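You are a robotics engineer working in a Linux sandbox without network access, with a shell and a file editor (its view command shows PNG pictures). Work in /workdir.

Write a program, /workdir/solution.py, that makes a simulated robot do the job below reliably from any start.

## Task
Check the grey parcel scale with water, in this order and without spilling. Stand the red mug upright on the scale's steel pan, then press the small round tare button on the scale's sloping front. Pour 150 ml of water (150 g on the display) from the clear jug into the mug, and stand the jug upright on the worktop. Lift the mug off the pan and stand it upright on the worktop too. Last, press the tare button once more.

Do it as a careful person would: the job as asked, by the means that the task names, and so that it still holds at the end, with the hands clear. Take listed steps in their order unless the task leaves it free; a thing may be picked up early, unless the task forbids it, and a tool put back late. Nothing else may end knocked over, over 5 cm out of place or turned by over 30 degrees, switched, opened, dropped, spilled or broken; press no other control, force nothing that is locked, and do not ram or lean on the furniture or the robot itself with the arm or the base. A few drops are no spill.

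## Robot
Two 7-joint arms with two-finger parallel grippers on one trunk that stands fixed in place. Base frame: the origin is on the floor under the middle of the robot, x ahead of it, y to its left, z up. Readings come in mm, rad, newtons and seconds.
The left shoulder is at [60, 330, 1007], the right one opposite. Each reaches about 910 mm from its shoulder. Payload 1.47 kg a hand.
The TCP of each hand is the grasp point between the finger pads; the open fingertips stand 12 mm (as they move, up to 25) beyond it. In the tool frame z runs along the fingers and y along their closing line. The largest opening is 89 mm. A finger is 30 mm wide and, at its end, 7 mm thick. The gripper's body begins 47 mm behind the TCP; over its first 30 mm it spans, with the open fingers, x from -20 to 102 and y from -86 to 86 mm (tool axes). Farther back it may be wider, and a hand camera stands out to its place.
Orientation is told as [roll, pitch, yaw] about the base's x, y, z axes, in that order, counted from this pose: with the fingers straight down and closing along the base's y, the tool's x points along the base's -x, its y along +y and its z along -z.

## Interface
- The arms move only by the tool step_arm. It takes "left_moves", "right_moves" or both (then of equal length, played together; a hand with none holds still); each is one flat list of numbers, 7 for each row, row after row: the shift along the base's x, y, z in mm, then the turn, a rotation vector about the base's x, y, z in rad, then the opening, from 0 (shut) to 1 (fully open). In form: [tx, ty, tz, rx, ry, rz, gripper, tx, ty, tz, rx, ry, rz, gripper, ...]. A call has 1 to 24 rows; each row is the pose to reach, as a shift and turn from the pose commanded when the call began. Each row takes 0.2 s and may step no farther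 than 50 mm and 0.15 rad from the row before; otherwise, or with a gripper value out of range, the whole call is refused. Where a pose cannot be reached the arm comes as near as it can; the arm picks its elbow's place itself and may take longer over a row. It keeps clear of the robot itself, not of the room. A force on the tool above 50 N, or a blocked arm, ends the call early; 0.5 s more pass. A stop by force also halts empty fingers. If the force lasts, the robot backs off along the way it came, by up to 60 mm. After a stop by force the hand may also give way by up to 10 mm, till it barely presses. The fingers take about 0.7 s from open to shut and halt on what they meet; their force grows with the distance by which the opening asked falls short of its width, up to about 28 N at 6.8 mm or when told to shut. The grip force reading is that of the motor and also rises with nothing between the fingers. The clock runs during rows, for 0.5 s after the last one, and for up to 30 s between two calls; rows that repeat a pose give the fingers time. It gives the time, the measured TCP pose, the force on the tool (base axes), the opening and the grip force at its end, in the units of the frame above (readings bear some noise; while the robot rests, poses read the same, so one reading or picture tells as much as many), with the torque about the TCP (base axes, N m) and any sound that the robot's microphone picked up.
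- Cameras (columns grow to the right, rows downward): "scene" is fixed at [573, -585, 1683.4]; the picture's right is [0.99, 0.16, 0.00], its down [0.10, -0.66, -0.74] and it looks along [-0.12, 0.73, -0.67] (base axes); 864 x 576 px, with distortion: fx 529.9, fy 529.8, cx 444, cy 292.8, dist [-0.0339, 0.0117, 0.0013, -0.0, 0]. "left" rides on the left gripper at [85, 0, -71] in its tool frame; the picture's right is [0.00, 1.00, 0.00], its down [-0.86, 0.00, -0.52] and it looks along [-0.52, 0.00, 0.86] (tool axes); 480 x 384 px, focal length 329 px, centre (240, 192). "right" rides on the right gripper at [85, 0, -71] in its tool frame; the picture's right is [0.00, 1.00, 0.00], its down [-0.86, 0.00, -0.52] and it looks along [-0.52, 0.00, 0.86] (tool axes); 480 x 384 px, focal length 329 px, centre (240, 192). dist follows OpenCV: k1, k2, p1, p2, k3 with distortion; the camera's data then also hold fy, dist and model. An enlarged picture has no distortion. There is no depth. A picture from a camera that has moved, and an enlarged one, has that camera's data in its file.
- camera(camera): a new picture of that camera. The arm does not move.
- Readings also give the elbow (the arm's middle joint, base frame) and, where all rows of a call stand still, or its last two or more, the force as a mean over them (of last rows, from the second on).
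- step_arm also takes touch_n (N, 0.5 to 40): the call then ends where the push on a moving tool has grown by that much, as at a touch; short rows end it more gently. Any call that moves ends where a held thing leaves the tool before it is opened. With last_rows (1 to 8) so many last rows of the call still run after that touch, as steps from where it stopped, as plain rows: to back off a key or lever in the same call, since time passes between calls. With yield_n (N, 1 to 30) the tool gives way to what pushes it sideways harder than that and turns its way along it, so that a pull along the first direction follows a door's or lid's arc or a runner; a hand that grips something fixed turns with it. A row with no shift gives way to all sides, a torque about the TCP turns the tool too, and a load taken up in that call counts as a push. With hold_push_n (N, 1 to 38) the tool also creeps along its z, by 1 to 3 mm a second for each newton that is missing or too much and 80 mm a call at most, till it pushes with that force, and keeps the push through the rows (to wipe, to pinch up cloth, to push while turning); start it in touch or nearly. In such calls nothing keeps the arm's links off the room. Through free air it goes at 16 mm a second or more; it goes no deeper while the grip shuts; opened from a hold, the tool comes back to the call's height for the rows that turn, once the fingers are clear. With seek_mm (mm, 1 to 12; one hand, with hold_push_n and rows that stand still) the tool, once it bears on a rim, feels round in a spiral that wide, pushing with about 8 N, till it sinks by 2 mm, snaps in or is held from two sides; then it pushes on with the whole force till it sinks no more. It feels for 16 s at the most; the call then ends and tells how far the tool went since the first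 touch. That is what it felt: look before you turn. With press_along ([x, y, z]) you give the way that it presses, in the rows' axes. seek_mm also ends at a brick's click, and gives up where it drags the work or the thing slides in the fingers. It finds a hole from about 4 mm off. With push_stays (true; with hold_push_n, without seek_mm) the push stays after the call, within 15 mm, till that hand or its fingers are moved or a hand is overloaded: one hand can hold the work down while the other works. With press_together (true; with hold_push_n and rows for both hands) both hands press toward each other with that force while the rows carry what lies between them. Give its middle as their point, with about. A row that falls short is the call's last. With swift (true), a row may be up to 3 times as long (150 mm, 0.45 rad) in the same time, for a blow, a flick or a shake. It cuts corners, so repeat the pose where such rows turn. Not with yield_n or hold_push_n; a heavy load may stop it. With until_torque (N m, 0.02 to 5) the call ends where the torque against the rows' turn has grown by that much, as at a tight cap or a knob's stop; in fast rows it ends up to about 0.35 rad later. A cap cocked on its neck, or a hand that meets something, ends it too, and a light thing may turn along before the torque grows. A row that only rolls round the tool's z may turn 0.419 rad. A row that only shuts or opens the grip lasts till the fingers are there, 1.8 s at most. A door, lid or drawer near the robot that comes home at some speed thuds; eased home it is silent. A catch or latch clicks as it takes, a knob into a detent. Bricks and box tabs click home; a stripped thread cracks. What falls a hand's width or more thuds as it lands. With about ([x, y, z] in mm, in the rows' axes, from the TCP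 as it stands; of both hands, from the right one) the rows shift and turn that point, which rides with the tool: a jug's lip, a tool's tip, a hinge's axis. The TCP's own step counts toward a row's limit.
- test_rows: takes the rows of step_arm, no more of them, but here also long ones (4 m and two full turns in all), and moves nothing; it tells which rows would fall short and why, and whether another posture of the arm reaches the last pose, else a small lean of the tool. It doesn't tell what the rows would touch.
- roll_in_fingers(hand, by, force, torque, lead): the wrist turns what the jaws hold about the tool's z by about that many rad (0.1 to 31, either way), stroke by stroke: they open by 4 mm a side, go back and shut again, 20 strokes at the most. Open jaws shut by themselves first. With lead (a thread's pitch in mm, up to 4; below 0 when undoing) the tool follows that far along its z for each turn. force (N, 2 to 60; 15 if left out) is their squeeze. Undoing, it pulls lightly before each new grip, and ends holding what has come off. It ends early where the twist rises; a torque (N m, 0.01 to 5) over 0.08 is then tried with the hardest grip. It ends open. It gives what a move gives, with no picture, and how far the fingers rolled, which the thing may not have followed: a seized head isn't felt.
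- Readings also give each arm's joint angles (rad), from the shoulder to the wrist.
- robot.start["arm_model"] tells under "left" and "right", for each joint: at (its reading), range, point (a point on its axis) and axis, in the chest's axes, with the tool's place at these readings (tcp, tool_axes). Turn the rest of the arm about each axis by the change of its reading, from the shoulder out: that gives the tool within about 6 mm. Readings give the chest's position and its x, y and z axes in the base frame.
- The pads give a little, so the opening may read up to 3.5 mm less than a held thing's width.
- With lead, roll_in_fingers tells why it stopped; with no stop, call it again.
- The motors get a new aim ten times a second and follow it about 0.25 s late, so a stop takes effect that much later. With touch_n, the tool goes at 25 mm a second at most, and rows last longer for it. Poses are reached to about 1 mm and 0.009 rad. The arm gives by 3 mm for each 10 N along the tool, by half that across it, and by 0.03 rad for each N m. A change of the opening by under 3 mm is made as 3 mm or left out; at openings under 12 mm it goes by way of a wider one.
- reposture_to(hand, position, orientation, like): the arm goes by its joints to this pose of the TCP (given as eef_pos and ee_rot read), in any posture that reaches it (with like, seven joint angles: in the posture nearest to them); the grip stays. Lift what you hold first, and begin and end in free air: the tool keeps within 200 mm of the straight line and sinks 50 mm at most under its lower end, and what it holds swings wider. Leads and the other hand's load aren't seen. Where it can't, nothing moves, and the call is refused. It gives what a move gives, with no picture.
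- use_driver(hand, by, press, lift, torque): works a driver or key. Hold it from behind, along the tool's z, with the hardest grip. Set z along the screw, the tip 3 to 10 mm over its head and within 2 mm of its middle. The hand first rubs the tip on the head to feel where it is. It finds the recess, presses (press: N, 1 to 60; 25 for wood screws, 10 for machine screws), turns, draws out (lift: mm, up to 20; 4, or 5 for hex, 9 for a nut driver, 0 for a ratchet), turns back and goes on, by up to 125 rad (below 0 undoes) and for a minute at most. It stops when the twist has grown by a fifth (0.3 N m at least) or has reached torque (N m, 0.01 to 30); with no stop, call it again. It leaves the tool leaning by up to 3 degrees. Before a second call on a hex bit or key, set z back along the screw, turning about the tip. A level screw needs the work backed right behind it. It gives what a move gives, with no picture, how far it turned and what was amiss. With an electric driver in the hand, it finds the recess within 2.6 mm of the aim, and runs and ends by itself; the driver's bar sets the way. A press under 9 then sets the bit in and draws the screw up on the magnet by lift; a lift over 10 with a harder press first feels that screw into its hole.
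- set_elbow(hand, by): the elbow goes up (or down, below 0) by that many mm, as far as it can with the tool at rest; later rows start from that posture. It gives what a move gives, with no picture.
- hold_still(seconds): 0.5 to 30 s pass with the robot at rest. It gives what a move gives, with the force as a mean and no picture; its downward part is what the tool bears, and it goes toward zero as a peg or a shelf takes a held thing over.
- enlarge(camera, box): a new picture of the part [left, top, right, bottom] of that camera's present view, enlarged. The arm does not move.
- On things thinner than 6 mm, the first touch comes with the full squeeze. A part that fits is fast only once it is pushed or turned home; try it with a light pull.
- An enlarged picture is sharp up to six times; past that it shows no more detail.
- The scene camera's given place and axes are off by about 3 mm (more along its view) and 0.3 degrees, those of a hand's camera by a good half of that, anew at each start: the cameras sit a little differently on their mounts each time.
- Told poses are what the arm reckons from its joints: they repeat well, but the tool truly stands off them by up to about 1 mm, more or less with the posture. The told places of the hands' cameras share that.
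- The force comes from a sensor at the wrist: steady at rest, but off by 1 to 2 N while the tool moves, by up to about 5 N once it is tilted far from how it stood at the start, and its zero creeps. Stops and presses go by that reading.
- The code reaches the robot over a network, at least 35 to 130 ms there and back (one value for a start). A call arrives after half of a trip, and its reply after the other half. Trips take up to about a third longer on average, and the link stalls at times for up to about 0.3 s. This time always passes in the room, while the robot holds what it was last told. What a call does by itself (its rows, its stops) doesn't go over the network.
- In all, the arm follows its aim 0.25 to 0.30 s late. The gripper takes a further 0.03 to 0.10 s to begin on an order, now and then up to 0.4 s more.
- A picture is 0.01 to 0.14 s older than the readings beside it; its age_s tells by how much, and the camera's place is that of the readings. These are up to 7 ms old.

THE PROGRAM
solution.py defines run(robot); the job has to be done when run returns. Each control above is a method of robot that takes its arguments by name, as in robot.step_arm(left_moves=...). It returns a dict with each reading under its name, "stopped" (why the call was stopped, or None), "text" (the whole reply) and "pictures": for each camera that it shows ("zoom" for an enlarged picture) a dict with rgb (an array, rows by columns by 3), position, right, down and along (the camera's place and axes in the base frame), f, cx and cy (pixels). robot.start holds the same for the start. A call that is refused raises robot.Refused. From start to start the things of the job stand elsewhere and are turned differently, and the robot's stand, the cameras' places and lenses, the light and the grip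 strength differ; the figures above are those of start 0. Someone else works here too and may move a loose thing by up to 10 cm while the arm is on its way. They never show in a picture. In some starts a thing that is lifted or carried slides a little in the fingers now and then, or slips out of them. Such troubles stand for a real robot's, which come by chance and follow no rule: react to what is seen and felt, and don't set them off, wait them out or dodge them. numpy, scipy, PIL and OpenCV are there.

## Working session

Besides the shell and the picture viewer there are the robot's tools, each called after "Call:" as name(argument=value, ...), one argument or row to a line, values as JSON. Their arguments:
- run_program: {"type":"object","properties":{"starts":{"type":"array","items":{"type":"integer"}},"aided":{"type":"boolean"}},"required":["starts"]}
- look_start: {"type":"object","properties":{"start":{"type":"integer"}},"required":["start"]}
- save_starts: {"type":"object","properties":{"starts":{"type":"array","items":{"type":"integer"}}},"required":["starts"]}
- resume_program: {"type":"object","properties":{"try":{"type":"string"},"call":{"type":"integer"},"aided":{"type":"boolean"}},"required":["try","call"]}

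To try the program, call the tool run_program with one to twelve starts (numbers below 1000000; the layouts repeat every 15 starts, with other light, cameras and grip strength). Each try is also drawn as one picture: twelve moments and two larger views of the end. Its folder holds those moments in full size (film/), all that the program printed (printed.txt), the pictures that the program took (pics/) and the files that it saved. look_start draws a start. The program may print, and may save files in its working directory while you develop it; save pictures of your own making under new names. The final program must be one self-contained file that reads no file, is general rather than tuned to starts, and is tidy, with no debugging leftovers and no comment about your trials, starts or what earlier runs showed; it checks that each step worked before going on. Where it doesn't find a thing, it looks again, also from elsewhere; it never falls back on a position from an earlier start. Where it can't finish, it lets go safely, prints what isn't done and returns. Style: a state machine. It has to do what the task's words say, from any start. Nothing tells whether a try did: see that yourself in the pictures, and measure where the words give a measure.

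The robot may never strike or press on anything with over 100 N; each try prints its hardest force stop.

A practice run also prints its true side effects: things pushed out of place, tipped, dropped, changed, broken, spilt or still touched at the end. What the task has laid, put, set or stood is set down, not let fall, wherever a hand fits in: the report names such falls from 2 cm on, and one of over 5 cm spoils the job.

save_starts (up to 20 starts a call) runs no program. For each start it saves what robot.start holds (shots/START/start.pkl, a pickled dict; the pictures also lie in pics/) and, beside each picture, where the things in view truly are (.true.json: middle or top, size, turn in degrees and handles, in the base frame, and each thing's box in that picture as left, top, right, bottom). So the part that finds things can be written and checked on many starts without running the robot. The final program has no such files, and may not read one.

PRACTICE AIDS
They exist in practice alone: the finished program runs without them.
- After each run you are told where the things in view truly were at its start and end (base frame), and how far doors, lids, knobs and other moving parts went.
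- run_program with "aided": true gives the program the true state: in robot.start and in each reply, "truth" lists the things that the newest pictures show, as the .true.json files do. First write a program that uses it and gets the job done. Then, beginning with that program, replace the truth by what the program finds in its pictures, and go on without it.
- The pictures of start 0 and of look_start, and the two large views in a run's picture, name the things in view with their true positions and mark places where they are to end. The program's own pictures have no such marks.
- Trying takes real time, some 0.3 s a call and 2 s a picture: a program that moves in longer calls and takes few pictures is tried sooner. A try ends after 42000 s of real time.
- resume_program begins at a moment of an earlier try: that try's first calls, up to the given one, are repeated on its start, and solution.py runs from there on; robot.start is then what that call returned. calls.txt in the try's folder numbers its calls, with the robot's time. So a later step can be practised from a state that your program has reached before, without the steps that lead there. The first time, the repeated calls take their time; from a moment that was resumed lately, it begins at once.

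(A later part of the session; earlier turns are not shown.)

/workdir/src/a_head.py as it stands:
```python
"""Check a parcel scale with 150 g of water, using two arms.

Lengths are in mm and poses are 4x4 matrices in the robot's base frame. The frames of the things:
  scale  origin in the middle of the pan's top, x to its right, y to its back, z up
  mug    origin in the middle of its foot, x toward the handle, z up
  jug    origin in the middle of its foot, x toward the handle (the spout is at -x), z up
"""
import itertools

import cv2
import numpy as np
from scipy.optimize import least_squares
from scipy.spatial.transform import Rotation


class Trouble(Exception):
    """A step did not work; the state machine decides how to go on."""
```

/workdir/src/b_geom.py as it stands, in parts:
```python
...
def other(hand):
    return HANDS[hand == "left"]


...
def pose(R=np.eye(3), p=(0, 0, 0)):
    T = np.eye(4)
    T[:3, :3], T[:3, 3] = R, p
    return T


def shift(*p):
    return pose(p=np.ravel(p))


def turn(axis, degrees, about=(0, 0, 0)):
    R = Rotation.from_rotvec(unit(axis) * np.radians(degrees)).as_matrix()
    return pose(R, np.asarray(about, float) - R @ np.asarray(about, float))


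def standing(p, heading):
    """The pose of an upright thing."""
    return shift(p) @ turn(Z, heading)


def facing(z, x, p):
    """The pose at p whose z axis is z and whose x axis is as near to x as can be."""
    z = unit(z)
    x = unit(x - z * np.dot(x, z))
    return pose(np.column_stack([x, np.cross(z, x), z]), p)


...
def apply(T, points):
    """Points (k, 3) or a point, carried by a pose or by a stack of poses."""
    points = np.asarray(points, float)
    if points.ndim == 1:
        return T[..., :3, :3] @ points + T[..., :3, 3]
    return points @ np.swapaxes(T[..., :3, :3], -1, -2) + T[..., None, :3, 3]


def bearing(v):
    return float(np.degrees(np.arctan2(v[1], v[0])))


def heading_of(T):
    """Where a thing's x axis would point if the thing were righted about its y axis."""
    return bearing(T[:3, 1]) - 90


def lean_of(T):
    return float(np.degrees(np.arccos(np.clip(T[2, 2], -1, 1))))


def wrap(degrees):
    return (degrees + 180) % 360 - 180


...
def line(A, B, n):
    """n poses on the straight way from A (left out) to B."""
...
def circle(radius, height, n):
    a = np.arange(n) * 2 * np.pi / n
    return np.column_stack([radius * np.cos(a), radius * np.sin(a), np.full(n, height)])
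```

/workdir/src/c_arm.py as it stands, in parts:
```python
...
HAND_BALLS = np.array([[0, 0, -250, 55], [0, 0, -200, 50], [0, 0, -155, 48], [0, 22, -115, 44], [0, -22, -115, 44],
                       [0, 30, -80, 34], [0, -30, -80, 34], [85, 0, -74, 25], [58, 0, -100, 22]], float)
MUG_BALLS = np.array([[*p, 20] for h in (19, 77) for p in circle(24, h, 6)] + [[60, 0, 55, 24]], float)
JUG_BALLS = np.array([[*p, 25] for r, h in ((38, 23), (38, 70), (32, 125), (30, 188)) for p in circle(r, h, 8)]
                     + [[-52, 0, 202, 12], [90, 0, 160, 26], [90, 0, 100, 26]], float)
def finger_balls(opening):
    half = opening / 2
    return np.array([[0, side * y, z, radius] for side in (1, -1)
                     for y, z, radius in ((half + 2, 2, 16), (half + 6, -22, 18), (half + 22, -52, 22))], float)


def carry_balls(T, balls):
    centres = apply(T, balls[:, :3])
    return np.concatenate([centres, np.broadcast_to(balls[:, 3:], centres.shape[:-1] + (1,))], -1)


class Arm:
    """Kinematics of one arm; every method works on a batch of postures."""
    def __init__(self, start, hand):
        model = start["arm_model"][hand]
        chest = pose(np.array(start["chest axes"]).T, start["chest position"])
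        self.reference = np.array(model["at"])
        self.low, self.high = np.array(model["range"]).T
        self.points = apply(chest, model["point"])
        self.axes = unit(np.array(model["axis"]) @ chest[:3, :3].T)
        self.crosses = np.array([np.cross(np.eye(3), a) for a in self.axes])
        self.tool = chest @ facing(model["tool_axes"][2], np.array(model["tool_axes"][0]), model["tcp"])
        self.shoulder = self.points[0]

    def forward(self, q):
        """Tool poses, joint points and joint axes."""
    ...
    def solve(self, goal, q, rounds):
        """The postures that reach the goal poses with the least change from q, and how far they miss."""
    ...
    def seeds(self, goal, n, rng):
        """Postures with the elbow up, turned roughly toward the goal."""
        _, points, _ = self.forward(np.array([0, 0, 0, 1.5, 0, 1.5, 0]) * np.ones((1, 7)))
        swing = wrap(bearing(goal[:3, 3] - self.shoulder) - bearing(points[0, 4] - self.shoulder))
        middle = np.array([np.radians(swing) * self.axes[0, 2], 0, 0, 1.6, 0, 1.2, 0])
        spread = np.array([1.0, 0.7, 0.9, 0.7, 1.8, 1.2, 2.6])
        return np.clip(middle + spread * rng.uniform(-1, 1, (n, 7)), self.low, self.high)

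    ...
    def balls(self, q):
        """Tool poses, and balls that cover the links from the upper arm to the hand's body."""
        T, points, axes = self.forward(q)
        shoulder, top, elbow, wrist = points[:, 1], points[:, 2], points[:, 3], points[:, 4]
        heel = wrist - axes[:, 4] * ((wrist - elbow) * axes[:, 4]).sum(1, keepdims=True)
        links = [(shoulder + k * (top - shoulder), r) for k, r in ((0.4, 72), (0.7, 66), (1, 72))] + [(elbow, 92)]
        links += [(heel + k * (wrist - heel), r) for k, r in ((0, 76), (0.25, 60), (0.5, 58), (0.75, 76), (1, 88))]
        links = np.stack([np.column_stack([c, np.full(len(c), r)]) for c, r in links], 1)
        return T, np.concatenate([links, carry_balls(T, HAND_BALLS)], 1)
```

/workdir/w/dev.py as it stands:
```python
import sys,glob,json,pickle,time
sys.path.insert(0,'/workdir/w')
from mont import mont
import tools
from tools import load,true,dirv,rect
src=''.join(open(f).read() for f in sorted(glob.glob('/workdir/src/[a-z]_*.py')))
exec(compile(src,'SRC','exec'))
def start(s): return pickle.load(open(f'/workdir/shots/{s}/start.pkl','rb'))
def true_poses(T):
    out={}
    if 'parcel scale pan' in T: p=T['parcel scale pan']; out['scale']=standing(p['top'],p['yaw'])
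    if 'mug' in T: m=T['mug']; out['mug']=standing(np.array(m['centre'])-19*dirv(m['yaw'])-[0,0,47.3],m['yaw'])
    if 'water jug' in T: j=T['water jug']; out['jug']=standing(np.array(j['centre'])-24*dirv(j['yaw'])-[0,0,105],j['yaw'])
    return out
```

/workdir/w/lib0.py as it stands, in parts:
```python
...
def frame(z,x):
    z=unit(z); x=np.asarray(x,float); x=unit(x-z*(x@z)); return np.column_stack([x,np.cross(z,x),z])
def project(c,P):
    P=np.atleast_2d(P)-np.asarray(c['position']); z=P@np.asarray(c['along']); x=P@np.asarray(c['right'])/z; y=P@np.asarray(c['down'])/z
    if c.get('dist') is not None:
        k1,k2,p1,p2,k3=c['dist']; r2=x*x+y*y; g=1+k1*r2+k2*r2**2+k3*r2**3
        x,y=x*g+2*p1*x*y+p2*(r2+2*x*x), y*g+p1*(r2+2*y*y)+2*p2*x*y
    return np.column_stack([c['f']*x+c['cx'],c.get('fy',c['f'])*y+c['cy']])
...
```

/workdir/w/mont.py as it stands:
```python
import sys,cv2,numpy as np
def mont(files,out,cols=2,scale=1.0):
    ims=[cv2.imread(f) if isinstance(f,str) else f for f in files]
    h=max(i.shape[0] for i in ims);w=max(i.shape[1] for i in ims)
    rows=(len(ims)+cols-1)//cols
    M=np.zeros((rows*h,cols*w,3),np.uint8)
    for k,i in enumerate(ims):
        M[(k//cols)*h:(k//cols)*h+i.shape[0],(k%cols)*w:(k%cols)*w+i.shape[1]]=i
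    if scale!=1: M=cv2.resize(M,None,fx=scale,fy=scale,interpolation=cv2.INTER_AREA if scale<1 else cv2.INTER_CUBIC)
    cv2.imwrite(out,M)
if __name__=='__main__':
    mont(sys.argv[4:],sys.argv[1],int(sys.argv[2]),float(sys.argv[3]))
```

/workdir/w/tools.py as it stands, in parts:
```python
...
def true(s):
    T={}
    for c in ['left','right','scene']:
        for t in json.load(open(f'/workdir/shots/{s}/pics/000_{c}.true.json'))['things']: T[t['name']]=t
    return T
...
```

View /workdir/w/a.png

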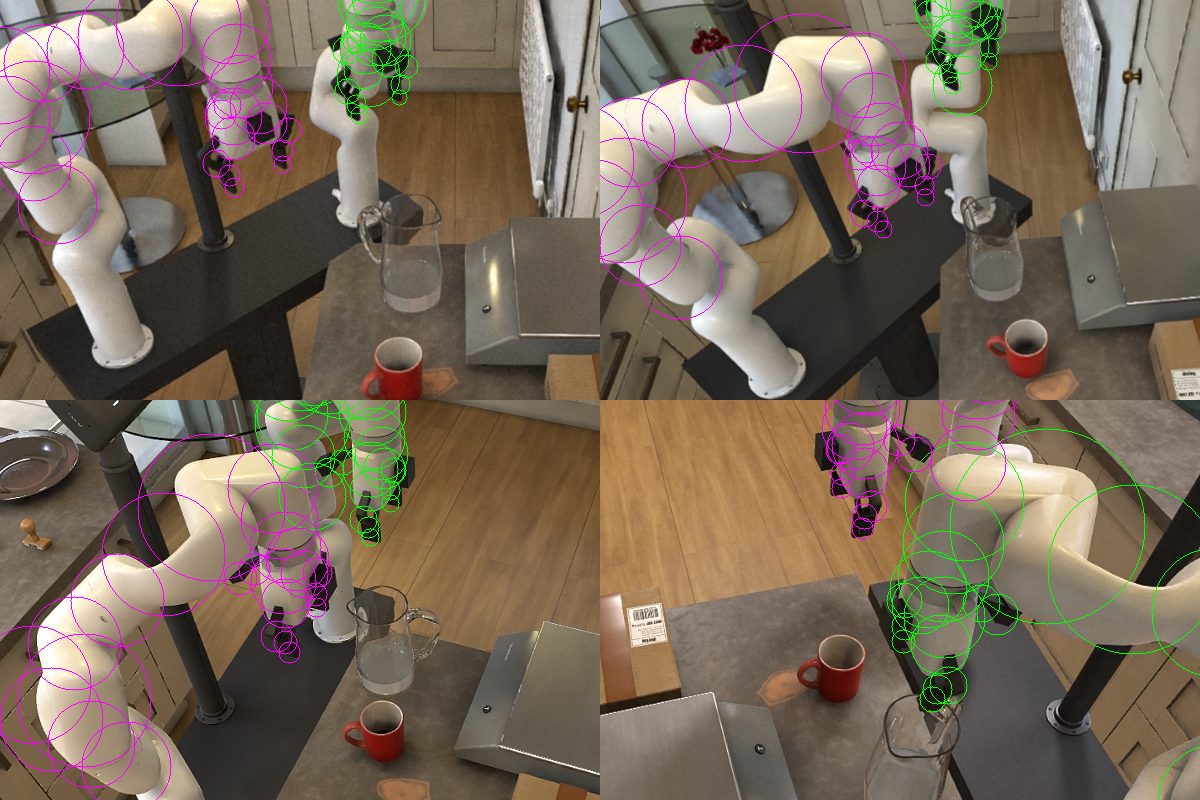

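```bash
cd /workdir/src; python3 - <<'E'
s=open('c_arm.py').read()
s=s.replace("[85, 0, -74, 25], [58, 0, -100, 22]], float)","[85, 0, -74, 25], [58, 0, -100, 22], [-45, 0, -125, 30]],\n                      float)")
s=s.replace("""        self.shoulder = self.points[0]
""","""        self.shoulder = self.points[0]
        self.column = np.array([[*(self.shoulder - depth * Z), 75] for depth in (0, 100, 200)])
""")
s+='''def box_gap(p, low, high):
    d = np.maximum(np.asarray(low) - p, p - np.asarray(high))
    return np.linalg.norm(np.maximum(d, 0), axis=-1) + np.minimum(d.max(-1), 0)


def thing_gap(name, p):
    """Distance of points, given in its own frame, from the mug or the jug."""
    low_radius, top_radius, height, handle_low, handle_high = {
        "mug": (40, 40, 95, (30, -8, 22), (78, 8, 88)),
        "jug": (64, 52, 211, (-64, -13, 50), (112, 13, 195))}[name]
    radius = low_radius + (top_radius - low_radius) * np.clip(p[..., 2] / height, 0, 1)
    d = np.stack([np.hypot(p[..., 0], p[..., 1]) - radius, np.abs(p[..., 2] - height / 2) - height / 2], -1)
    body = np.linalg.norm(np.maximum(d, 0), axis=-1) + np.minimum(d.max(-1), 0)
    return np.minimum(body, box_gap(p, handle_low, handle_high))


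def ball_gap(a, b):
    """The least gap between each set of balls in a (n, k, 4) and the balls b (m, 4) or (n, m, 4)."""
    square = ((a[..., :3] ** 2).sum(-1)[..., None] + (b[..., :3] ** 2).sum(-1)[..., None, :]
              - 2 * a[..., :3] @ np.swapaxes(b[..., :3], -1, -2))
    return (np.sqrt(np.maximum(square, 0)) - a[..., 3, None] - b[..., None, :, 3]).min((-1, -2))


class Room:
    """What an arm has to keep clear of: the scale, the worktop, the wall, loose things and the other arm."""

    FAR = 3000
    # Boxes in the scale's frame. Whatever stands beside the scale is given room up to the pan's height.
    BOXES = {"display": ((-92, 120, 212), (92, 170, 320)), "post": ((-20, 125, -110), (20, 170, 220)),
             "wall": ((-FAR, 165, -FAR), (FAR, FAR, FAR)), "beside": ((165, -160, -FAR), (FAR, FAR, 10)),
             "doorway": ((-FAR, 20, -FAR), (-380, FAR, FAR))}

    def __init__(self, scale, worktop, things, robot_balls):
        self.scale, self.worktop, self.things, self.robot_balls = scale, worktop, things, robot_balls

    def gap(self, balls, skip=(), near=()):
        """The least gap of each set of balls (n, k, 4). The things named in near may be approached closely."""
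        p = balls[..., :3]
        gaps = {"worktop": p[..., 2] - self.worktop, "pole": np.hypot(p[..., 0] + 50, p[..., 1]) - 50}
        if self.scale is not None:
            s = apply(inv(self.scale), p)
            gaps["scale"] = np.maximum(box_gap(s, (-162, -203, -120), (162, 165, 0)), (s - BUTTON) @ SLOPE)
            gaps.update({name: box_gap(s, *box) for name, box in self.BOXES.items()})
        gaps.update({name: thing_gap(name, apply(inv(T), p)) for name, T in self.things.items()})
        least = np.min([g + 25 * (name in near) for name, g in gaps.items() if name not in skip], 0)
        return np.minimum((least - balls[..., 3]).min(-1), ball_gap(balls, self.robot_balls))

    def arm_gap(self, arm, q, opening, load=None, touches=()):
        """The least gap of an arm in the postures q, with its fingers and its load (name, pose in the tool)."""
        T, body = arm.balls(q)
        carried = (load[0],) if load else ()
        own_root = np.concatenate([np.broadcast_to(arm.column, (len(T), 3, 4)), body[:, :4]], 1)
        tips = carry_balls(T, finger_balls(opening))
        gaps = [self.gap(body, skip=carried, near=touches),
                ball_gap(np.concatenate([body[:, 8:], tips], 1), own_root) + 40]
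        if load:
            held = T @ load[1]
            balls = carry_balls(held, MUG_BALLS if load[0] == "mug" else JUG_BALLS)
            tips = np.concatenate([tips, balls], 1)
            gaps.append(ball_gap(balls, np.concatenate([own_root, body[:, 4:9]], 1)))
        gaps.append(self.gap(tips, skip=(*carried, *touches)))
        return np.min(gaps, 0)


# ---------------------------------------------------------------- planning

LEAST_GAP = 12
LEAST_LEEWAY = 0.12


class Leg:
    """A stretch of tool poses, what the hand carries on it and what it means to touch."""

    def __init__(self, poses, load=None, touches=(), opening=89):
        self.poses, self.load, self.touches, self.opening = poses, load, touches, opening


class Way:
    """One way of doing a step: named legs, a cost, and whatever the step wants to remember about it."""

    def __init__(self, legs, cost=0.0, **facts):
        self.legs, self.cost = legs, cost
        self.hand = self.posture = None
        self.__dict__.update(facts)


def entry_postures(arm, room, ways, now, rng):
    """For each way, a few different postures that reach its first pose."""
    groups = {}
    for i, way in enumerate(ways):
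        groups.setdefault(next(iter(way.legs.values())).poses[0].round(3).tobytes(), []).append(i)
    first = [next(iter(ways[members[0]].legs.values())) for members in groups.values()]
    tries = int(np.clip(2400 // len(first), 10, 60))
    seeds = np.vstack([np.vstack([now, arm.seeds(leg.poses[0], tries - 1, rng)]) for leg in first])
    q, miss = arm.solve(np.repeat([leg.poses[0] for leg in first], tries, 0), seeds, 22)
    leeway = arm.leeway(q)
    elbow = arm.forward(q)[1][:, 3, 2] - arm.shoulder[2]
    good = (miss < 1) & (leeway > LEAST_LEEWAY) & (elbow > 60)
    good &= room.arm_gap(arm, q, first[0].opening, touches=first[0].touches) > LEAST_GAP
    merit = np.minimum(leeway, 0.7) + elbow / 500
    owners, postures = [], []
    for g, members in enumerate(groups.values()):
        kept = []
        for k in sorted(np.flatnonzero(good[g * tries:(g + 1) * tries]) + g * tries, key=lambda k: -merit[k]):
            if len(kept) < 8 and all(np.abs(q[k] - q[j]).max() > 0.45 for j in kept):
                kept.append(k)
        for i, k in itertools.product(members, kept):
            owners.append(i)
            postures.append(q[k])
    return np.array(owners, int), np.reshape(postures, (-1, 7))


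def rank_ways(arm, hand, room, ways, now, stay=False):
    """The ways that the arm can follow, best first. With stay, they begin in the present posture."""
    if stay:
        owners, entry = np.arange(len(ways)), np.tile(now, (len(ways), 1))
    elif ways:
        owners, entry = entry_postures(arm, room, ways, now, np.random.default_rng(0))
    if not ways or not len(owners):
        return []
    q = entry
    gap, leeway = np.full(len(q), 60.0), np.full(len(q), 0.6)
    for name, like in ways[0].legs.items():
        poses = np.array([way.legs[name].poses for way in ways])
        loads = like.load and np.array([way.legs[name].load[1] for way in ways])
        for k in range(poses.shape[1]):
            q, miss = arm.solve(poses[owners, k], q, 4)
            load = like.load and (like.load[0], loads[owners])
            gap = np.minimum(gap, room.arm_gap(arm, q, like.opening, load, like.touches))
            leeway = np.minimum(leeway, arm.leeway(q))
            alive = (miss < 2) & (gap > (0 if stay else LEAST_GAP)) & (leeway > (0.02 if stay else LEAST_LEEWAY))
            owners, entry, q, gap, leeway = (a[alive] for a in (owners, entry, q, gap, leeway))
            if not len(owners):
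                return []
    cost = np.array([way.cost for way in ways])[owners] + 0.08 * np.abs(entry - now).sum(1)
    cost += 3 * (1 - gap / 60) ** 2 + 4 * (1 - leeway / 0.6) ** 2
    ranked = {}
    for k in np.argsort(cost):
        if owners[k] not in ranked:
            facts = {**ways[owners[k]].__dict__, "cost": cost[k], "hand": hand, "posture": entry[k]}
            ranked[owners[k]] = Way(**facts, gap=gap[k], leeway=leeway[k])
    return list(ranked.values())


def joint_route(arm, room, start, goal, opening):
    """Postures that lead from start to goal through free air, joined by straight lines in joint space."""
    def free(a, b):
        a, b = np.broadcast_arrays(np.atleast_2d(a), np.atleast_2d(b))
        k = np.linspace(0, 1, int(np.abs(b - a).max() / 0.09) + 3)[:, None, None]
        q = a + k * (b - a)
        gap = room.arm_gap(arm, q.reshape(-1, 7), opening).reshape(len(k), -1)
        moved_off = 40 * np.abs(b - a).max(1) * np.minimum(k[..., 0], 1 - k[..., 0])
        return (gap >= np.minimum(30, np.minimum(gap[0], gap[-1]) - 3 + moved_off)).all(0)

    if free(start, goal)[0]:
        return [goal]
    rng = np.random.default_rng(0)
    from_start, to_goal = [], []
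    for spread in (0.3, 0.5, 0.7, 1.0, 1.3):
        q = start + rng.uniform(0, 1, (240, 1)) * (goal - start) + rng.normal(0, spread, (240, 7))
        q = np.clip(q, arm.low + 0.15, arm.high - 0.15)
        q = q[(room.arm_gap(arm, q, opening) > 45) & (arm.leeway(q) > 0.1)]
        q = q[np.argsort(np.linalg.norm(q - start, axis=1) + np.linalg.norm(q - goal, axis=1))][:60]
        if not len(q):
            continue
        first, second = free(start, q), free(q, goal)
        if (first & second).any():
            return [q[first & second][0], goal]
        from_start += list(q[first][:6])
        to_goal += list(q[second][:6])
        for a in from_start if to_goal else ():
            joined = free(a, np.array(to_goal))
            if joined.any():
                return [a, to_goal[np.argmax(joined)], goal]
    return None


'''
open('c_arm.py','w').write(s)
s=open('a_head.py').read()
s=s.replace('''

class Trouble''','''
TARGET_GRAMS = 150

# The things' own measures.
PAN_HEIGHT = 105                                  # of the pan's top over the worktop
BUTTON = np.array([60, -164.5, -39.0])            # middle of the tare button's face
SLOPE = np.array([0, -0.51, 0.86])                # normal of the scale's sloping front
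WINDOW = np.array([0, 125, 277.0])                # middle of the display's window
MUG_HEIGHT, MUG_RADIUS = 95, 39
JUG_HEIGHT = 209
LIP = np.array([-61, 0, 209.0])                   # where the water leaves the spout
HANDLE_BAR = np.array([104, 0, 136.0])            # where the fingers take the jug's handle


class Trouble''')
open('a_head.py','w').write(s)
E
cat > d_ways.py <<'E'
# ---------------------------------------------------------------- the ways of doing each step

HANDLE_OPENING = 48
STAND_OFF = 110
POUR_BEGIN, POUR_END = 52, 92       # tilts (degrees) between which the spout has to be over the mug


def back_off(T, distance):
    return T @ shift(0, 0, -distance)


def raised(T, height):
    return shift(0, 0, height) @ T


def mug_grasp(heading, pitch):
    """The tool's pose in the mug's frame: across the body near the rim, camera up."""
    along = turn(Z, heading)[:3, :3] @ np.array([np.cos(np.radians(pitch)), 0, -np.sin(np.radians(pitch))])
    return facing(along, Z, (MUG_HEIGHT - 20) * Z - 3 * along)


def mug_ways(arm, room, spots):
    """Ways to take the mug and to stand it on one of the spots (foot's place, what it stands on, cost)."""
    mug = room.things["mug"]
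    origin = "scale" if mug[2, 3] > room.worktop + PAN_HEIGHT / 2 else "worktop"
    outward = bearing(mug[:3, 3] - arm.shoulder)
    ways = []
    for pitch, swing in itertools.product((30, 45, 60, 75), range(-75, 76, 15)):
        heading = wrap(outward + swing - heading_of(mug))
        # The mug's handle has to be beyond the fingers, or under a steep hand.
        if not (abs(heading) < 52 or (abs(heading) > 128 and pitch >= 45)):
            continue
        grasp = mug_grasp(heading, pitch)
        take = mug @ grasp
        for spot, ground, cost in spots:
            for put_swing in (-40, -20, 0, 20, 40):
                put = standing(spot, bearing(spot - arm.shoulder) + put_swing - heading) @ grasp
                ways += carry_mug_ways(room, take, put, inv(grasp), origin, ground, take_first=True,
                                       cost=cost + (abs(swing) + abs(put_swing)) / 200 + abs(pitch - 55) / 60)
    return ways


def carry_mug_ways(room, take, put, held, origin, ground, take_first, cost):
    load = ("mug", held)
    ways = []
    for clearance in (40, 135):
        level = room.worktop + PAN_HEIGHT + clearance
        up, over = (raised(T, level - (T @ held)[2, 3]) for T in (take, put))
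        legs = {"enter": Leg([back_off(take, STAND_OFF)]),
                "reach": Leg(line(back_off(take, STAND_OFF), take, 3), touches=("mug",))} if take_first else {}
        legs.update(lift=Leg(line(take, up, 4), load, (origin,)), carry=Leg(line(up, over, 9), load),
                    lower=Leg(line(over, put, 4), load, (ground,)),
                    leave=Leg(line(put, back_off(put, STAND_OFF), 3), touches=("mug",)))
        ways.append(Way(legs, cost + clearance / 150, take=take, put=put, held=held, ground=ground))
    return ways


def jug_grasp(side, pitch):
    """The tool's pose in the jug's frame: from one side, one finger through the handle's loop, camera up."""
    return facing([0, side * np.cos(np.radians(pitch)), -np.sin(np.radians(pitch))], Z, HANDLE_BAR)


def tilted_jug(heading, tilt):
    return turn(Z, heading) @ turn(Y, -tilt)


def lowest(jug):
    balls = carry_balls(jug, JUG_BALLS)
    return (balls[:, 2] - balls[:, 3]).min()


def pouring_jug(mug, heading, tilt, spare=0):
    """The jug's pose with its lip just over the mug, a little short of the middle, and its foot clear of the pan."""
    jug = tilted_jug(heading, tilt)
    lip = apply(mug, MUG_HEIGHT * Z) + apply(turn(Z, heading), [9, 0, 22 + spare])
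    jug = shift(lip - apply(jug, LIP)) @ jug
    return raised(jug, max(0, mug[2, 3] + 25 + spare - lowest(jug)))


def jug_carry(a, b, turn_by, n):
    """Poses of the jug from a to b; its heading changes by turn_by and its handle goes straight."""
    heading, tilt, last_tilt = heading_of(a), lean_of(a), lean_of(b)
    first, last = apply(a, HANDLE_BAR), apply(b, HANDLE_BAR)
    poses = []
    for k in np.arange(1, n + 1) / n:
        jug = tilted_jug(heading + k * turn_by, tilt + k * (last_tilt - tilt))
        poses.append(shift(first + k * (last - first) - apply(jug, HANDLE_BAR)) @ jug)
    return poses


def carried_jug(foot, heading, level, tilt=20):
    """The jug over the place of its foot, tilted so that it wrenches less at the fingers."""
    jug = shift(foot) @ tilted_jug(heading, tilt)
    jug = shift((apply(standing(foot, heading), 110 * Z) - apply(jug, 110 * Z)) * [1, 1, 0]) @ jug
    return raised(jug, level - lowest(jug))


def hand_swing(arm, jug, side):
    """By how many degrees the hand on the jug's handle points away from the arm's own direction."""
    return wrap(heading_of(jug) + 90 * side - bearing(apply(jug, HANDLE_BAR) - arm.shoulder))


def jug_taking(jug, grasp, up):
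    take = jug @ grasp
    return {"enter": Leg([back_off(take, STAND_OFF)], opening=HANDLE_OPENING),
            "reach": Leg(line(back_off(take, STAND_OFF), take, 3), None, ("jug",), HANDLE_OPENING),
            "lift": Leg([T @ grasp for T in jug_carry(jug, up, 0, 5)], ("jug", inv(grasp)), ("worktop",), 18)}


def pour_legs(arm, up, mug, grasp, side, heading):
    """From the lifted jug to the end of the pour."""
    load = ("jug", inv(grasp))
    ready = pouring_jug(mug, heading, 35, spare=25)
    turn_by = wrap(heading - heading_of(up))
    if abs(hand_swing(arm, up, side) + turn_by) > 200:
        turn_by -= 360 * np.sign(turn_by)
    tilting = [pouring_jug(mug, heading, tilt, spare=20 * (tilt < POUR_BEGIN))
               for tilt in np.linspace(43, POUR_END, 7)]
    return {"carry": Leg([T @ grasp for T in jug_carry(up, ready, turn_by, 14)], load, opening=18),
            "pour": Leg([T @ grasp for T in tilting], load, ("mug", "scale"), 18)}


def pour_ways(arm, room):
    """Ways to take the jug by its handle and to pour into the mug."""
    jug, mug = room.things["jug"], room.things["mug"]
    outward = bearing(mug[:3, 3] - arm.shoulder)
    ways = []
    for side, pitch, clearance in itertools.product((1, -1), (15, 30, 45), (50, 140)):
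        grasp = jug_grasp(side, pitch)
        up = carried_jug(jug[:3, 3], heading_of(jug), room.worktop + PAN_HEIGHT + clearance)
        taking = jug_taking(jug, grasp, up)
        for swing in range(-75, 76, 15):
            heading = outward + swing - 90 * side
            ways.append(Way({**taking, **pour_legs(arm, up, mug, grasp, side, heading)},
                            clearance / 200 + abs(pitch - 25) / 40, side=side, pitch=pitch, grasp=grasp,
                            heading=heading, up=up))
    return ways


def press_ways(arm, scale):
    """Ways to press the tare button with the shut fingertips, square to it or nearly so."""
    button, normal = apply(scale, BUTTON), scale[:3, :3] @ SLOPE
    ways = []
    for lean, toward, spin in itertools.product((0, 15), range(0, 360, 45), range(0, 360, 45)):
        if lean == 0 and toward:
            continue
        square = facing(-normal, scale[:3, 1], button)
        tip = square @ turn(Z, toward) @ turn(Y, lean) @ turn(Z, spin - toward)
        press = back_off(tip, FINGERTIP)
        ways.append(Way({"enter": Leg([back_off(press, 90)]),
                         "press": Leg(line(back_off(press, 90), press, 3), touches=("scale",), opening=0)},
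                        lean / 10, press=press))
    return ways


E
sed -i 's/^STAND_OFF = 110/STAND_OFF = 110\nFINGERTIP = 25                      # how far the shut fingertips stand beyond the TCP/' d_ways.py
cd ..; cat > w/t_plan.py <<'E'
from dev import *
REST={'left':shift(230,430,1290)@pose(FINGERS_DOWN),'right':shift(230,-430,1290)@pose(FINGERS_DOWN)}
def mk(st,P,hand,arms):
    o=other(hand); q,_=arms[o].solve(REST[o],np.array([st[o+'_joint angles']]),30)
    T,B=arms[o].balls(q)
    return Room(P['scale'],910,{k:P[k] for k in ('mug','jug')},np.vstack([arms[o].column,B[0]]))
def desc(w,keys):
    if not w: return 'NONE'
    w0=w[0]; return f"n={len(w)} c={w0.cost:.1f} gap={w0.gap:.0f} lw={w0.leeway:.2f} "+' '.join(f'{k}={getattr(w0,k):.0f}' for k in keys)
if __name__=='__main__':
  for s in range(15):
    st=start(s); P=true_poses(true(s)); arms={h:Arm(st,h) for h in HANDS}
    print('--',s)
    for h in HANDS:
        now=np.array(st[h+'_joint angles'])
        t=time.time(); room=mk(st,P,h,arms)
        spots=[(apply(P['scale'],[r,-40,0]),'scale',0) for r in (0,70)]
        w=rank_ways(arms[h],h,room,mug_ways(arms[h],room,spots),now); a=desc(w,[]); t1=time.time()-t
        P2=dict(P,mug=standing(spots[0][0],45)); room=mk(st,P2,h,arms); t=time.time()
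        w=rank_ways(arms[h],h,room,pour_ways(arms[h],room),now); b=desc(w,['side','pitch','heading']); t2=time.time()-t
        w=rank_ways(arms[h],h,room,press_ways(arms[h],P['scale']),now); c=desc(w,[])
        print(f'  {h:5s} mug {a} ({t1:.1f}s) | pour {b} ({t2:.1f}s) | press {c}')
E
cd w; python3 t_plan.py
```

```text
-- 0
  left  mug n=118 c=2.1 gap=30 lw=0.60  (1.3s) | pour n=75 c=1.0 gap=38 lw=0.56 side=1 pitch=30 heading=-144 (1.2s) | press n=15 c=2.8 gap=27 lw=0.60 
  right mug NONE (1.5s) | pour NONE (0.6s) | press NONE
-- 1
  left  mug n=20 c=3.3 gap=21 lw=0.34  (0.5s) | pour n=12 c=2.0 gap=39 lw=0.45 side=-1 pitch=15 heading=163 (0.7s) | press n=30 c=1.8 gap=55 lw=0.60 
  right mug NONE (1.4s) | pour NONE (0.3s) | press n=7 c=5.4 gap=14 lw=0.18 
-- 2
  left  mug NONE (0.4s) | pour n=38 c=1.4 gap=38 lw=0.52 side=1 pitch=30 heading=-141 (1.0s) | press n=4 c=3.7 gap=19 lw=0.38 
  right mug NONE (1.0s) | pour NONE (0.6s) | press n=6 c=3.0 gap=29 lw=0.47 
-- 3
  left  mug NONE (0.3s) | pour n=12 c=2.1 gap=37 lw=0.41 side=-1 pitch=30 heading=145 (0.7s) | press NONE
  right mug NONE (0.8s) | pour NONE (0.3s) | press NONE
-- 4
  left  mug n=168 c=1.4 gap=41 lw=0.51  (1.5s) | pour n=62 c=1.2 gap=38 lw=0.51 side=1 pitch=30 heading=-121 (1.0s) | press n=20 c=2.7 gap=27 lw=0.60 
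  right mug NONE (1.5s) | pour n=2 c=3.0 gap=43 lw=0.21 side=-1 pitch=15 heading=156 (0.7s) | press n=4 c=4.4 gap=13 lw=0.38 
-- 5
  left  mug n=21 c=3.4 gap=23 lw=0.26  (2.1s) | pour n=14 c=1.9 gap=38 lw=0.39 side=-1 pitch=30 heading=92 (0.6s) | press n=3 c=3.5 gap=17 lw=0.51 
  right mug NONE (2.3s) | pour NONE (0.5s) | press n=3 c=5.0 gap=17 lw=0.21 
-- 6
  left  mug n=21 c=2.8 gap=30 lw=0.32  (0.9s) | pour n=15 c=1.3 gap=38 lw=0.50 side=-1 pitch=30 heading=147 (0.7s) | press n=41 c=1.7 gap=25 lw=0.60 
  right mug NONE (0.8s) | pour NONE (0.7s) | press n=26 c=1.3 gap=30 lw=0.60 
-- 7
  left  mug n=84 c=2.5 gap=26 lw=0.60  (0.7s) | pour n=63 c=1.1 gap=38 lw=0.53 side=1 pitch=30 heading=-148 (1.0s) | press n=3 c=3.1 gap=23 lw=0.60 
  right mug n=1 c=3.7 gap=26 lw=0.30  (1.4s) | pour NONE (0.7s) | press n=3 c=3.0 gap=22 lw=0.60 
-- 8
  left  mug NONE (0.4s) | pour n=6 c=2.2 gap=28 lw=0.60 side=-1 pitch=45 heading=129 (0.4s) | press n=46 c=0.9 gap=34 lw=0.60 
  right mug NONE (0.9s) | pour NONE (0.4s) | press n=18 c=3.4 gap=25 lw=0.35 
-- 9
  left  mug n=88 c=1.9 gap=32 lw=0.60  (0.9s) | pour n=18 c=2.0 gap=31 lw=0.49 side=-1 pitch=45 heading=98 (0.6s) | press n=27 c=2.4 gap=38 lw=0.58 
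  right mug n=162 c=1.4 gap=39 lw=0.54  (1.9s) | pour n=6 c=2.4 gap=15 lw=0.60 side=1 pitch=30 heading=-84 (0.8s) | press n=40 c=1.7 gap=23 lw=0.60 
-- 10
  left  mug n=85 c=1.5 gap=39 lw=0.49  (1.1s) | pour n=14 c=2.0 gap=31 lw=0.60 side=-1 pitch=45 heading=128 (0.5s) | press n=46 c=1.1 gap=35 lw=0.60 
  right mug NONE (1.4s) | pour NONE (0.3s) | press n=23 c=2.8 gap=29 lw=0.51 
-- 11
  left  mug n=120 c=1.5 gap=39 lw=0.60  (1.4s) | pour n=12 c=3.3 gap=30 lw=0.26 side=1 pitch=45 heading=-155 (0.3s) | press n=31 c=2.1 gap=28 lw=0.39 
  right mug n=179 c=1.6 gap=33 lw=0.46  (1.8s) | pour n=18 c=1.0 gap=43 lw=0.60 side=-1 pitch=15 heading=155 (0.9s) | press n=43 c=1.0 gap=29 lw=0.60 
-- 12
  left  mug n=10 c=2.8 gap=15 lw=0.49  (0.6s) | pour n=36 c=2.3 gap=31 lw=0.43 side=1 pitch=45 heading=-116 (0.6s) | press n=30 c=1.5 gap=25 lw=0.54 
  right mug n=9 c=3.8 gap=17 lw=0.34  (1.8s) | pour n=4 c=2.9 gap=41 lw=0.21 side=-1 pitch=15 heading=145 (0.8s) | press n=69 c=0.4 gap=58 lw=0.60 
-- 13
  left  mug NONE (0.3s) | pour n=12 c=1.5 gap=34 lw=0.60 side=-1 pitch=30 heading=144 (0.5s) | press n=11 c=2.6 gap=30 lw=0.60 
  right mug NONE (1.2s) | pour n=3 c=2.5 gap=38 lw=0.32 side=-1 pitch=15 heading=150 (0.5s) | press NONE
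-- 14
  left  mug NONE (0.2s) | pour n=21 c=1.4 gap=42 lw=0.58 side=-1 pitch=15 heading=157 (0.7s) | press NONE
  right mug NONE (1.8s) | pour n=2 c=3.2 gap=38 lw=0.21 side=-1 pitch=15 heading=149 (0.6s) | press NONE
```

```bash
cd /workdir; python3 - <<'E'
s=open('src/c_arm.py').read()
a=s.index("        links = [(shoulder + k"); b=s.index("        links = np.stack([np.column_stack")
s=s[:a]+"""        side2, side4, side6 = axes[:, 1], axes[:, 3], axes[:, 5]
        links = [(shoulder + 0.35 * (top - shoulder) + 30 * side2, 72), (shoulder + 0.7 * (top - shoulder), 58),
                 (elbow + 35 * side4, 66), (elbow - 55 * side4, 66)]
        links += [(heel + k * (wrist - heel) + a * side4 + b * side6, r) for k, a, b, r in (
            (0.1, -25, 0, 62), (0.3, 0, 0, 52), (0.5, 0, 0, 50), (0.68, 0, -20, 50), (0.85, 0, -50, 48),
            (1, 0, -55, 52), (1, 0, 10, 56))]
"""+s[b:]
open('src/c_arm.py','w').write(s)
E
cat > w/t_balls.py <<'E'
from dev import *
ims=[]
for s,hs,box in ((2,['right'],(0,0,400,330)),(4,['right'],(0,0,400,330)),(9,['right'],(0,20,400,350)),(11,['left'],(464,0,864,330)),(14,['right'],(20,0,420,330)),(10,['right'],(0,130,400,460))):
    st=start(s); c=st['pictures']['scene']; K=1.4; im=cv2.resize(c['rgb'][:,:,::-1],None,fx=K,fy=K)
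    for h in hs:
        a=Arm(st,h); T,B=a.balls(np.array(st[h+'_joint angles'])); B=B[0][:14]
        for i,b in enumerate(B):
            uv=tools.project(c,b[:3])[0]*K; d=(b[:3]-c['position'])@c['along']
            cv2.circle(im,tuple(int(x) for x in uv),int(K*c['f']*b[3]/d),(255,0,255),1); cv2.putText(im,str(i),tuple(int(x) for x in uv),0,.45,(255,0,0))
    x0,y0,x1,y1=[int(v*K) for v in box]; ims.append(im[y0:y1,x0:x1])
mont(ims,'a.png',3)
E
cd w; python3 t_balls.py
```

```text
(no output)
```

View /workdir/w/a.png

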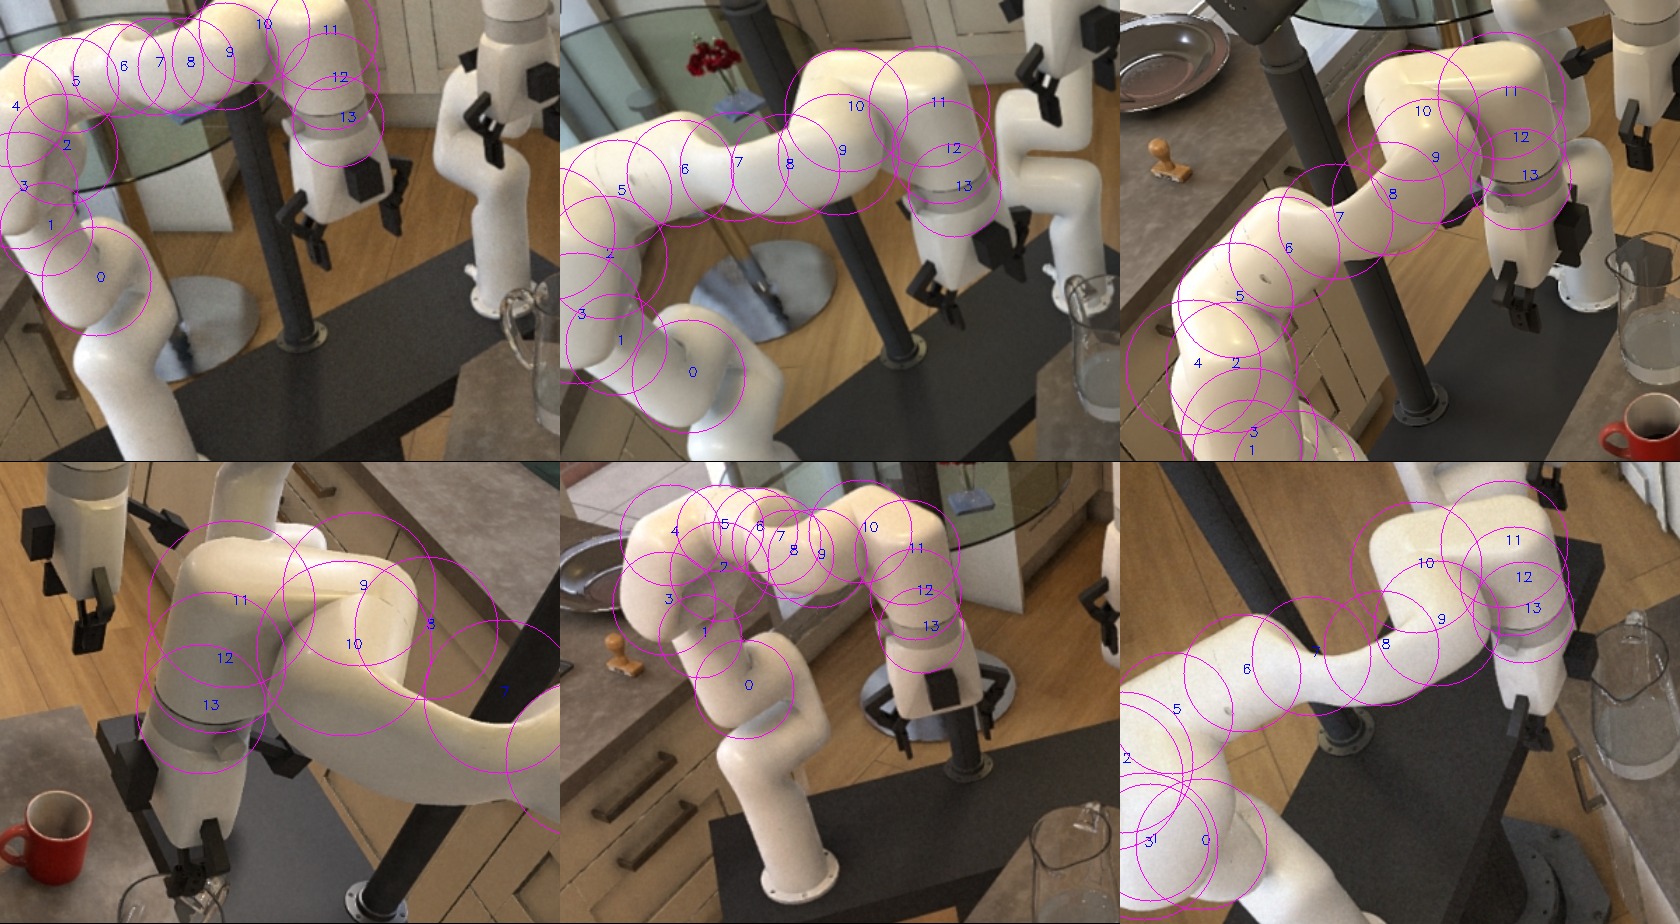

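```bash
cd /workdir; python3 - <<'E'
s=open('src/c_arm.py').read()
s=s.replace("        side2, side4, side6 = axes[:, 1], axes[:, 3], axes[:, 5]\n","        side2, side4, side6 = (self.mirror * axes[:, i] for i in (1, 3, 5))\n")
s=s.replace("(0.68, 0, -20, 50), (0.85, 0, -50, 48),\n            (1, 0, -55, 52), (1, 0, 10, 56))]","(0.68, 0, -35, 50), (0.85, 0, -58, 48),\n            (1, 0, -58, 52), (1, 0, 10, 56))]")
s=s.replace("        self.shoulder = self.points[0]\n","        self.shoulder = self.points[0]\n        self.mirror = np.sign(self.axes[0, 2])\n")
s=s.replace("np.radians(swing) * self.axes[0, 2]","np.radians(swing) * self.mirror")
s=s.replace("body[:, 8:], tips]","body[:, 10:], tips]").replace("own_root, body[:, 4:9]]","own_root, body[:, 4:11]]")
open('src/c_arm.py','w').write(s)
s=open('src/d_ways.py').read()
a=s.index("def mug_grasp"); b=s.index("def carry_mug_ways")
s=s[:a]+'''def mug_grasp(heading, pitch, camera):
    """The tool's pose in the mug's frame: across the body near the rim, the camera above (1) or below (-1)."""
    tool = turn(Z, heading) @ turn(Y, pitch) @ facing(X, camera * Z, (-3, 0, 0))
    return raised(tool, MUG_HEIGHT - 20)


def mug_ways(arm, room, spots):
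    """Ways to take the mug and to stand it on one of the spots (foot's place, what it stands on, cost)."""
    mug = room.things["mug"]
    origin = "scale" if mug[2, 3] > room.worktop + PAN_HEIGHT / 2 else "worktop"
    outward = bearing(mug[:3, 3] - arm.shoulder)
    ways = []
    for (pitch, camera), swing in itertools.product(((15, 1), (30, 1), (45, 1), (60, 1), (75, 1), (88, 1), (75, -1)),
                                                    range(-90, 91, 15)):
        heading = wrap(outward + swing - heading_of(mug))
        # The mug's handle has to be beyond the fingers, or under a steep hand.
        if not (abs(heading) < 55 or (abs(heading) > 125 and pitch >= 45)):
            continue
        grasp = mug_grasp(heading, pitch, camera)
        take = mug @ grasp
        for spot, ground, cost in spots:
            for put_swing in (-40, -20, 0, 20, 40):
                put = standing(spot, bearing(spot - arm.shoulder) + put_swing - heading) @ grasp
                ways += carry_mug_ways(room, take, put, inv(grasp), origin, ground, take_first=True,
                                       cost=cost + (abs(swing) + abs(put_swing)) / 200 + abs(pitch - 55) / 60)
    return ways


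'''+s[b:]
s=s.replace("itertools.product((0, 15), range(0, 360, 45), range(0, 360, 45))","itertools.product((0, 15, 28), range(0, 360, 45), range(0, 360, 30))")
open('src/d_ways.py','w').write(s)
s=open('w/t_plan.py').read()
s=s.replace("spots=[(apply(P['scale'],[r,-40,0]),'scale',0) for r in (0,70)]","spots=[(apply(P['scale'],[r,b,0]),'scale',c) for r,b,c in ((0,-40,0),(70,-52,0.5))]")
s=s.replace("a=desc(w,[]);","a=desc(w,[])+(f' pitch={90-np.degrees(np.arccos(-w[0].take[2,2])):.0f}' if w else '');").replace("c=desc(w,[])","c=desc(w,[])+(f' lean={np.degrees(np.arccos(min(1,-w[0].press[:3,2]@P[\"scale\"][:3,:3]@SLOPE))):.0f}' if w else '')")
open('w/t_plan.py','w').write(s)
E
cd w; python3 t_plan.py | cut -c1-200
```

```text
-- 0
  left  mug n=304 c=1.7 gap=39 lw=0.54  pitch=60 (3.9s) | pour n=76 c=1.0 gap=38 lw=0.56 side=1 pitch=30 heading=-144 (1.3s) | press n=49 c=2.6 gap=31 lw=0.60  lean=15
  right mug NONE (2.4s) | pour NONE (0.7s) | press n=14 c=3.8 gap=13 lw=0.60  lean=15
-- 1
  left  mug n=23 c=3.4 gap=21 lw=0.32  pitch=45 (1.1s) | pour n=13 c=2.0 gap=33 lw=0.39 side=-1 pitch=30 heading=148 (0.8s) | press n=70 c=1.9 gap=44 lw=0.58  lean=15
  right mug NONE (2.5s) | pour NONE (0.4s) | press n=28 c=3.7 gap=37 lw=0.45  lean=28
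-- 2
  left  mug NONE (0.6s) | pour n=40 c=1.4 gap=38 lw=0.52 side=1 pitch=30 heading=-126 (0.9s) | press n=6 c=3.7 gap=22 lw=0.38  lean=15
  right mug NONE (1.5s) | pour NONE (0.7s) | press n=28 c=2.6 gap=33 lw=0.47  lean=15
-- 3
  left  mug NONE (0.6s) | pour n=12 c=2.0 gap=29 lw=0.43 side=-1 pitch=30 heading=145 (0.7s) | press n=8 c=6.1 gap=24 lw=0.19  lean=28
  right mug NONE (1.2s) | pour NONE (0.3s) | press n=7 c=4.7 gap=29 lw=0.33  lean=28
-- 4
  left  mug n=369 c=1.3 gap=44 lw=0.51  pitch=60 (4.0s) | pour n=66 c=1.2 gap=38 lw=0.51 side=1 pitch=30 heading=-136 (1.1s) | press n=64 c=2.2 gap=41 lw=0.60  lean=15
  right mug NONE (2.8s) | pour n=2 c=3.0 gap=43 lw=0.21 side=-1 pitch=15 heading=156 (0.8s) | press n=35 c=2.5 gap=31 lw=0.60  lean=15
-- 5
  left  mug n=73 c=1.7 gap=37 lw=0.43  pitch=45 (3.0s) | pour n=14 c=1.9 gap=38 lw=0.39 side=-1 pitch=30 heading=92 (0.7s) | press n=10 c=3.4 gap=17 lw=0.50  lean=15
  right mug n=14 c=4.0 gap=30 lw=0.26  pitch=15 (4.3s) | pour NONE (0.5s) | press n=10 c=4.0 gap=29 lw=0.60  lean=28
-- 6
  left  mug n=84 c=2.0 gap=23 lw=0.60  pitch=60 (2.0s) | pour n=17 c=1.3 gap=38 lw=0.50 side=-1 pitch=30 heading=147 (0.8s) | press n=92 c=0.9 gap=34 lw=0.60  lean=1
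  right mug n=1 c=5.8 gap=24 lw=0.13  pitch=15 (1.5s) | pour NONE (0.8s) | press n=61 c=1.1 gap=34 lw=0.60  lean=1
-- 7
  left  mug n=288 c=2.1 gap=26 lw=0.60  pitch=75 (2.8s) | pour n=63 c=1.1 gap=38 lw=0.53 side=1 pitch=30 heading=-133 (1.0s) | press n=26 c=3.1 gap=23 lw=0.60  lean=15
  right mug n=8 c=2.9 gap=34 lw=0.41  pitch=30 (3.1s) | pour NONE (0.7s) | press n=11 c=2.9 gap=22 lw=0.60  lean=15
-- 8
  left  mug n=18 c=3.9 gap=34 lw=0.15  pitch=75 (0.8s) | pour n=14 c=2.2 gap=28 lw=0.60 side=-1 pitch=45 heading=129 (0.5s) | press n=102 c=0.8 gap=39 lw=0.60  lean=1
  right mug NONE (1.8s) | pour NONE (0.5s) | press n=51 c=2.0 gap=45 lw=0.53  lean=15
-- 9
  left  mug n=229 c=1.7 gap=39 lw=0.60  pitch=60 (4.2s) | pour n=22 c=2.0 gap=31 lw=0.49 side=-1 pitch=45 heading=98 (0.7s) | press n=84 c=1.9 gap=46 lw=0.60  lean=15
  right mug n=174 c=1.5 gap=39 lw=0.45  pitch=60 (3.0s) | pour n=8 c=2.4 gap=15 lw=0.60 side=1 pitch=30 heading=-84 (0.9s) | press n=105 c=1.6 gap=22 lw=0.60  lean=1
-- 10
  left  mug n=111 c=1.4 gap=39 lw=0.48  pitch=60 (1.7s) | pour n=14 c=2.0 gap=31 lw=0.60 side=-1 pitch=45 heading=128 (0.6s) | press n=107 c=0.5 gap=42 lw=0.60  lean=1
  right mug NONE (2.5s) | pour NONE (0.5s) | press n=69 c=1.9 gap=54 lw=0.51  lean=15
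-- 11
  left  mug n=302 c=1.4 gap=39 lw=0.60  pitch=60 (4.3s) | pour n=12 c=3.4 gap=30 lw=0.26 side=1 pitch=45 heading=-155 (0.3s) | press n=101 c=1.8 gap=49 lw=0.60  lean=15
  right mug n=288 c=1.5 gap=38 lw=0.60  pitch=45 (4.1s) | pour n=18 c=1.0 gap=43 lw=0.60 side=-1 pitch=15 heading=155 (1.0s) | press n=107 c=1.0 gap=29 lw=0.60  lean=1
-- 12
  left  mug n=50 c=1.8 gap=28 lw=0.51  pitch=60 (1.0s) | pour n=38 c=2.3 gap=31 lw=0.43 side=1 pitch=45 heading=-116 (0.6s) | press n=81 c=0.4 gap=44 lw=0.59  lean=1
  right mug n=35 c=2.8 gap=32 lw=0.45  pitch=30 (3.6s) | pour n=4 c=2.9 gap=41 lw=0.20 side=-1 pitch=15 heading=145 (0.8s) | press n=135 c=0.3 gap=60 lw=0.60  lean=1
-- 13
  left  mug NONE (0.6s) | pour n=19 c=1.5 gap=34 lw=0.60 side=-1 pitch=30 heading=144 (0.7s) | press n=37 c=2.6 gap=29 lw=0.60  lean=15
  right mug n=2 c=4.6 gap=21 lw=0.34  pitch=15 (2.2s) | pour n=3 c=2.5 gap=38 lw=0.32 side=-1 pitch=15 heading=150 (0.7s) | press n=25 c=3.0 gap=22 lw=0.52  lean=15
-- 14
  left  mug NONE (0.6s) | pour n=21 c=1.4 gap=42 lw=0.58 side=-1 pitch=15 heading=157 (0.9s) | press n=8 c=4.4 gap=29 lw=0.42  lean=28
  right mug NONE (3.7s) | pour n=4 c=3.2 gap=38 lw=0.21 side=-1 pitch=15 heading=149 (0.6s) | press NONE
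```

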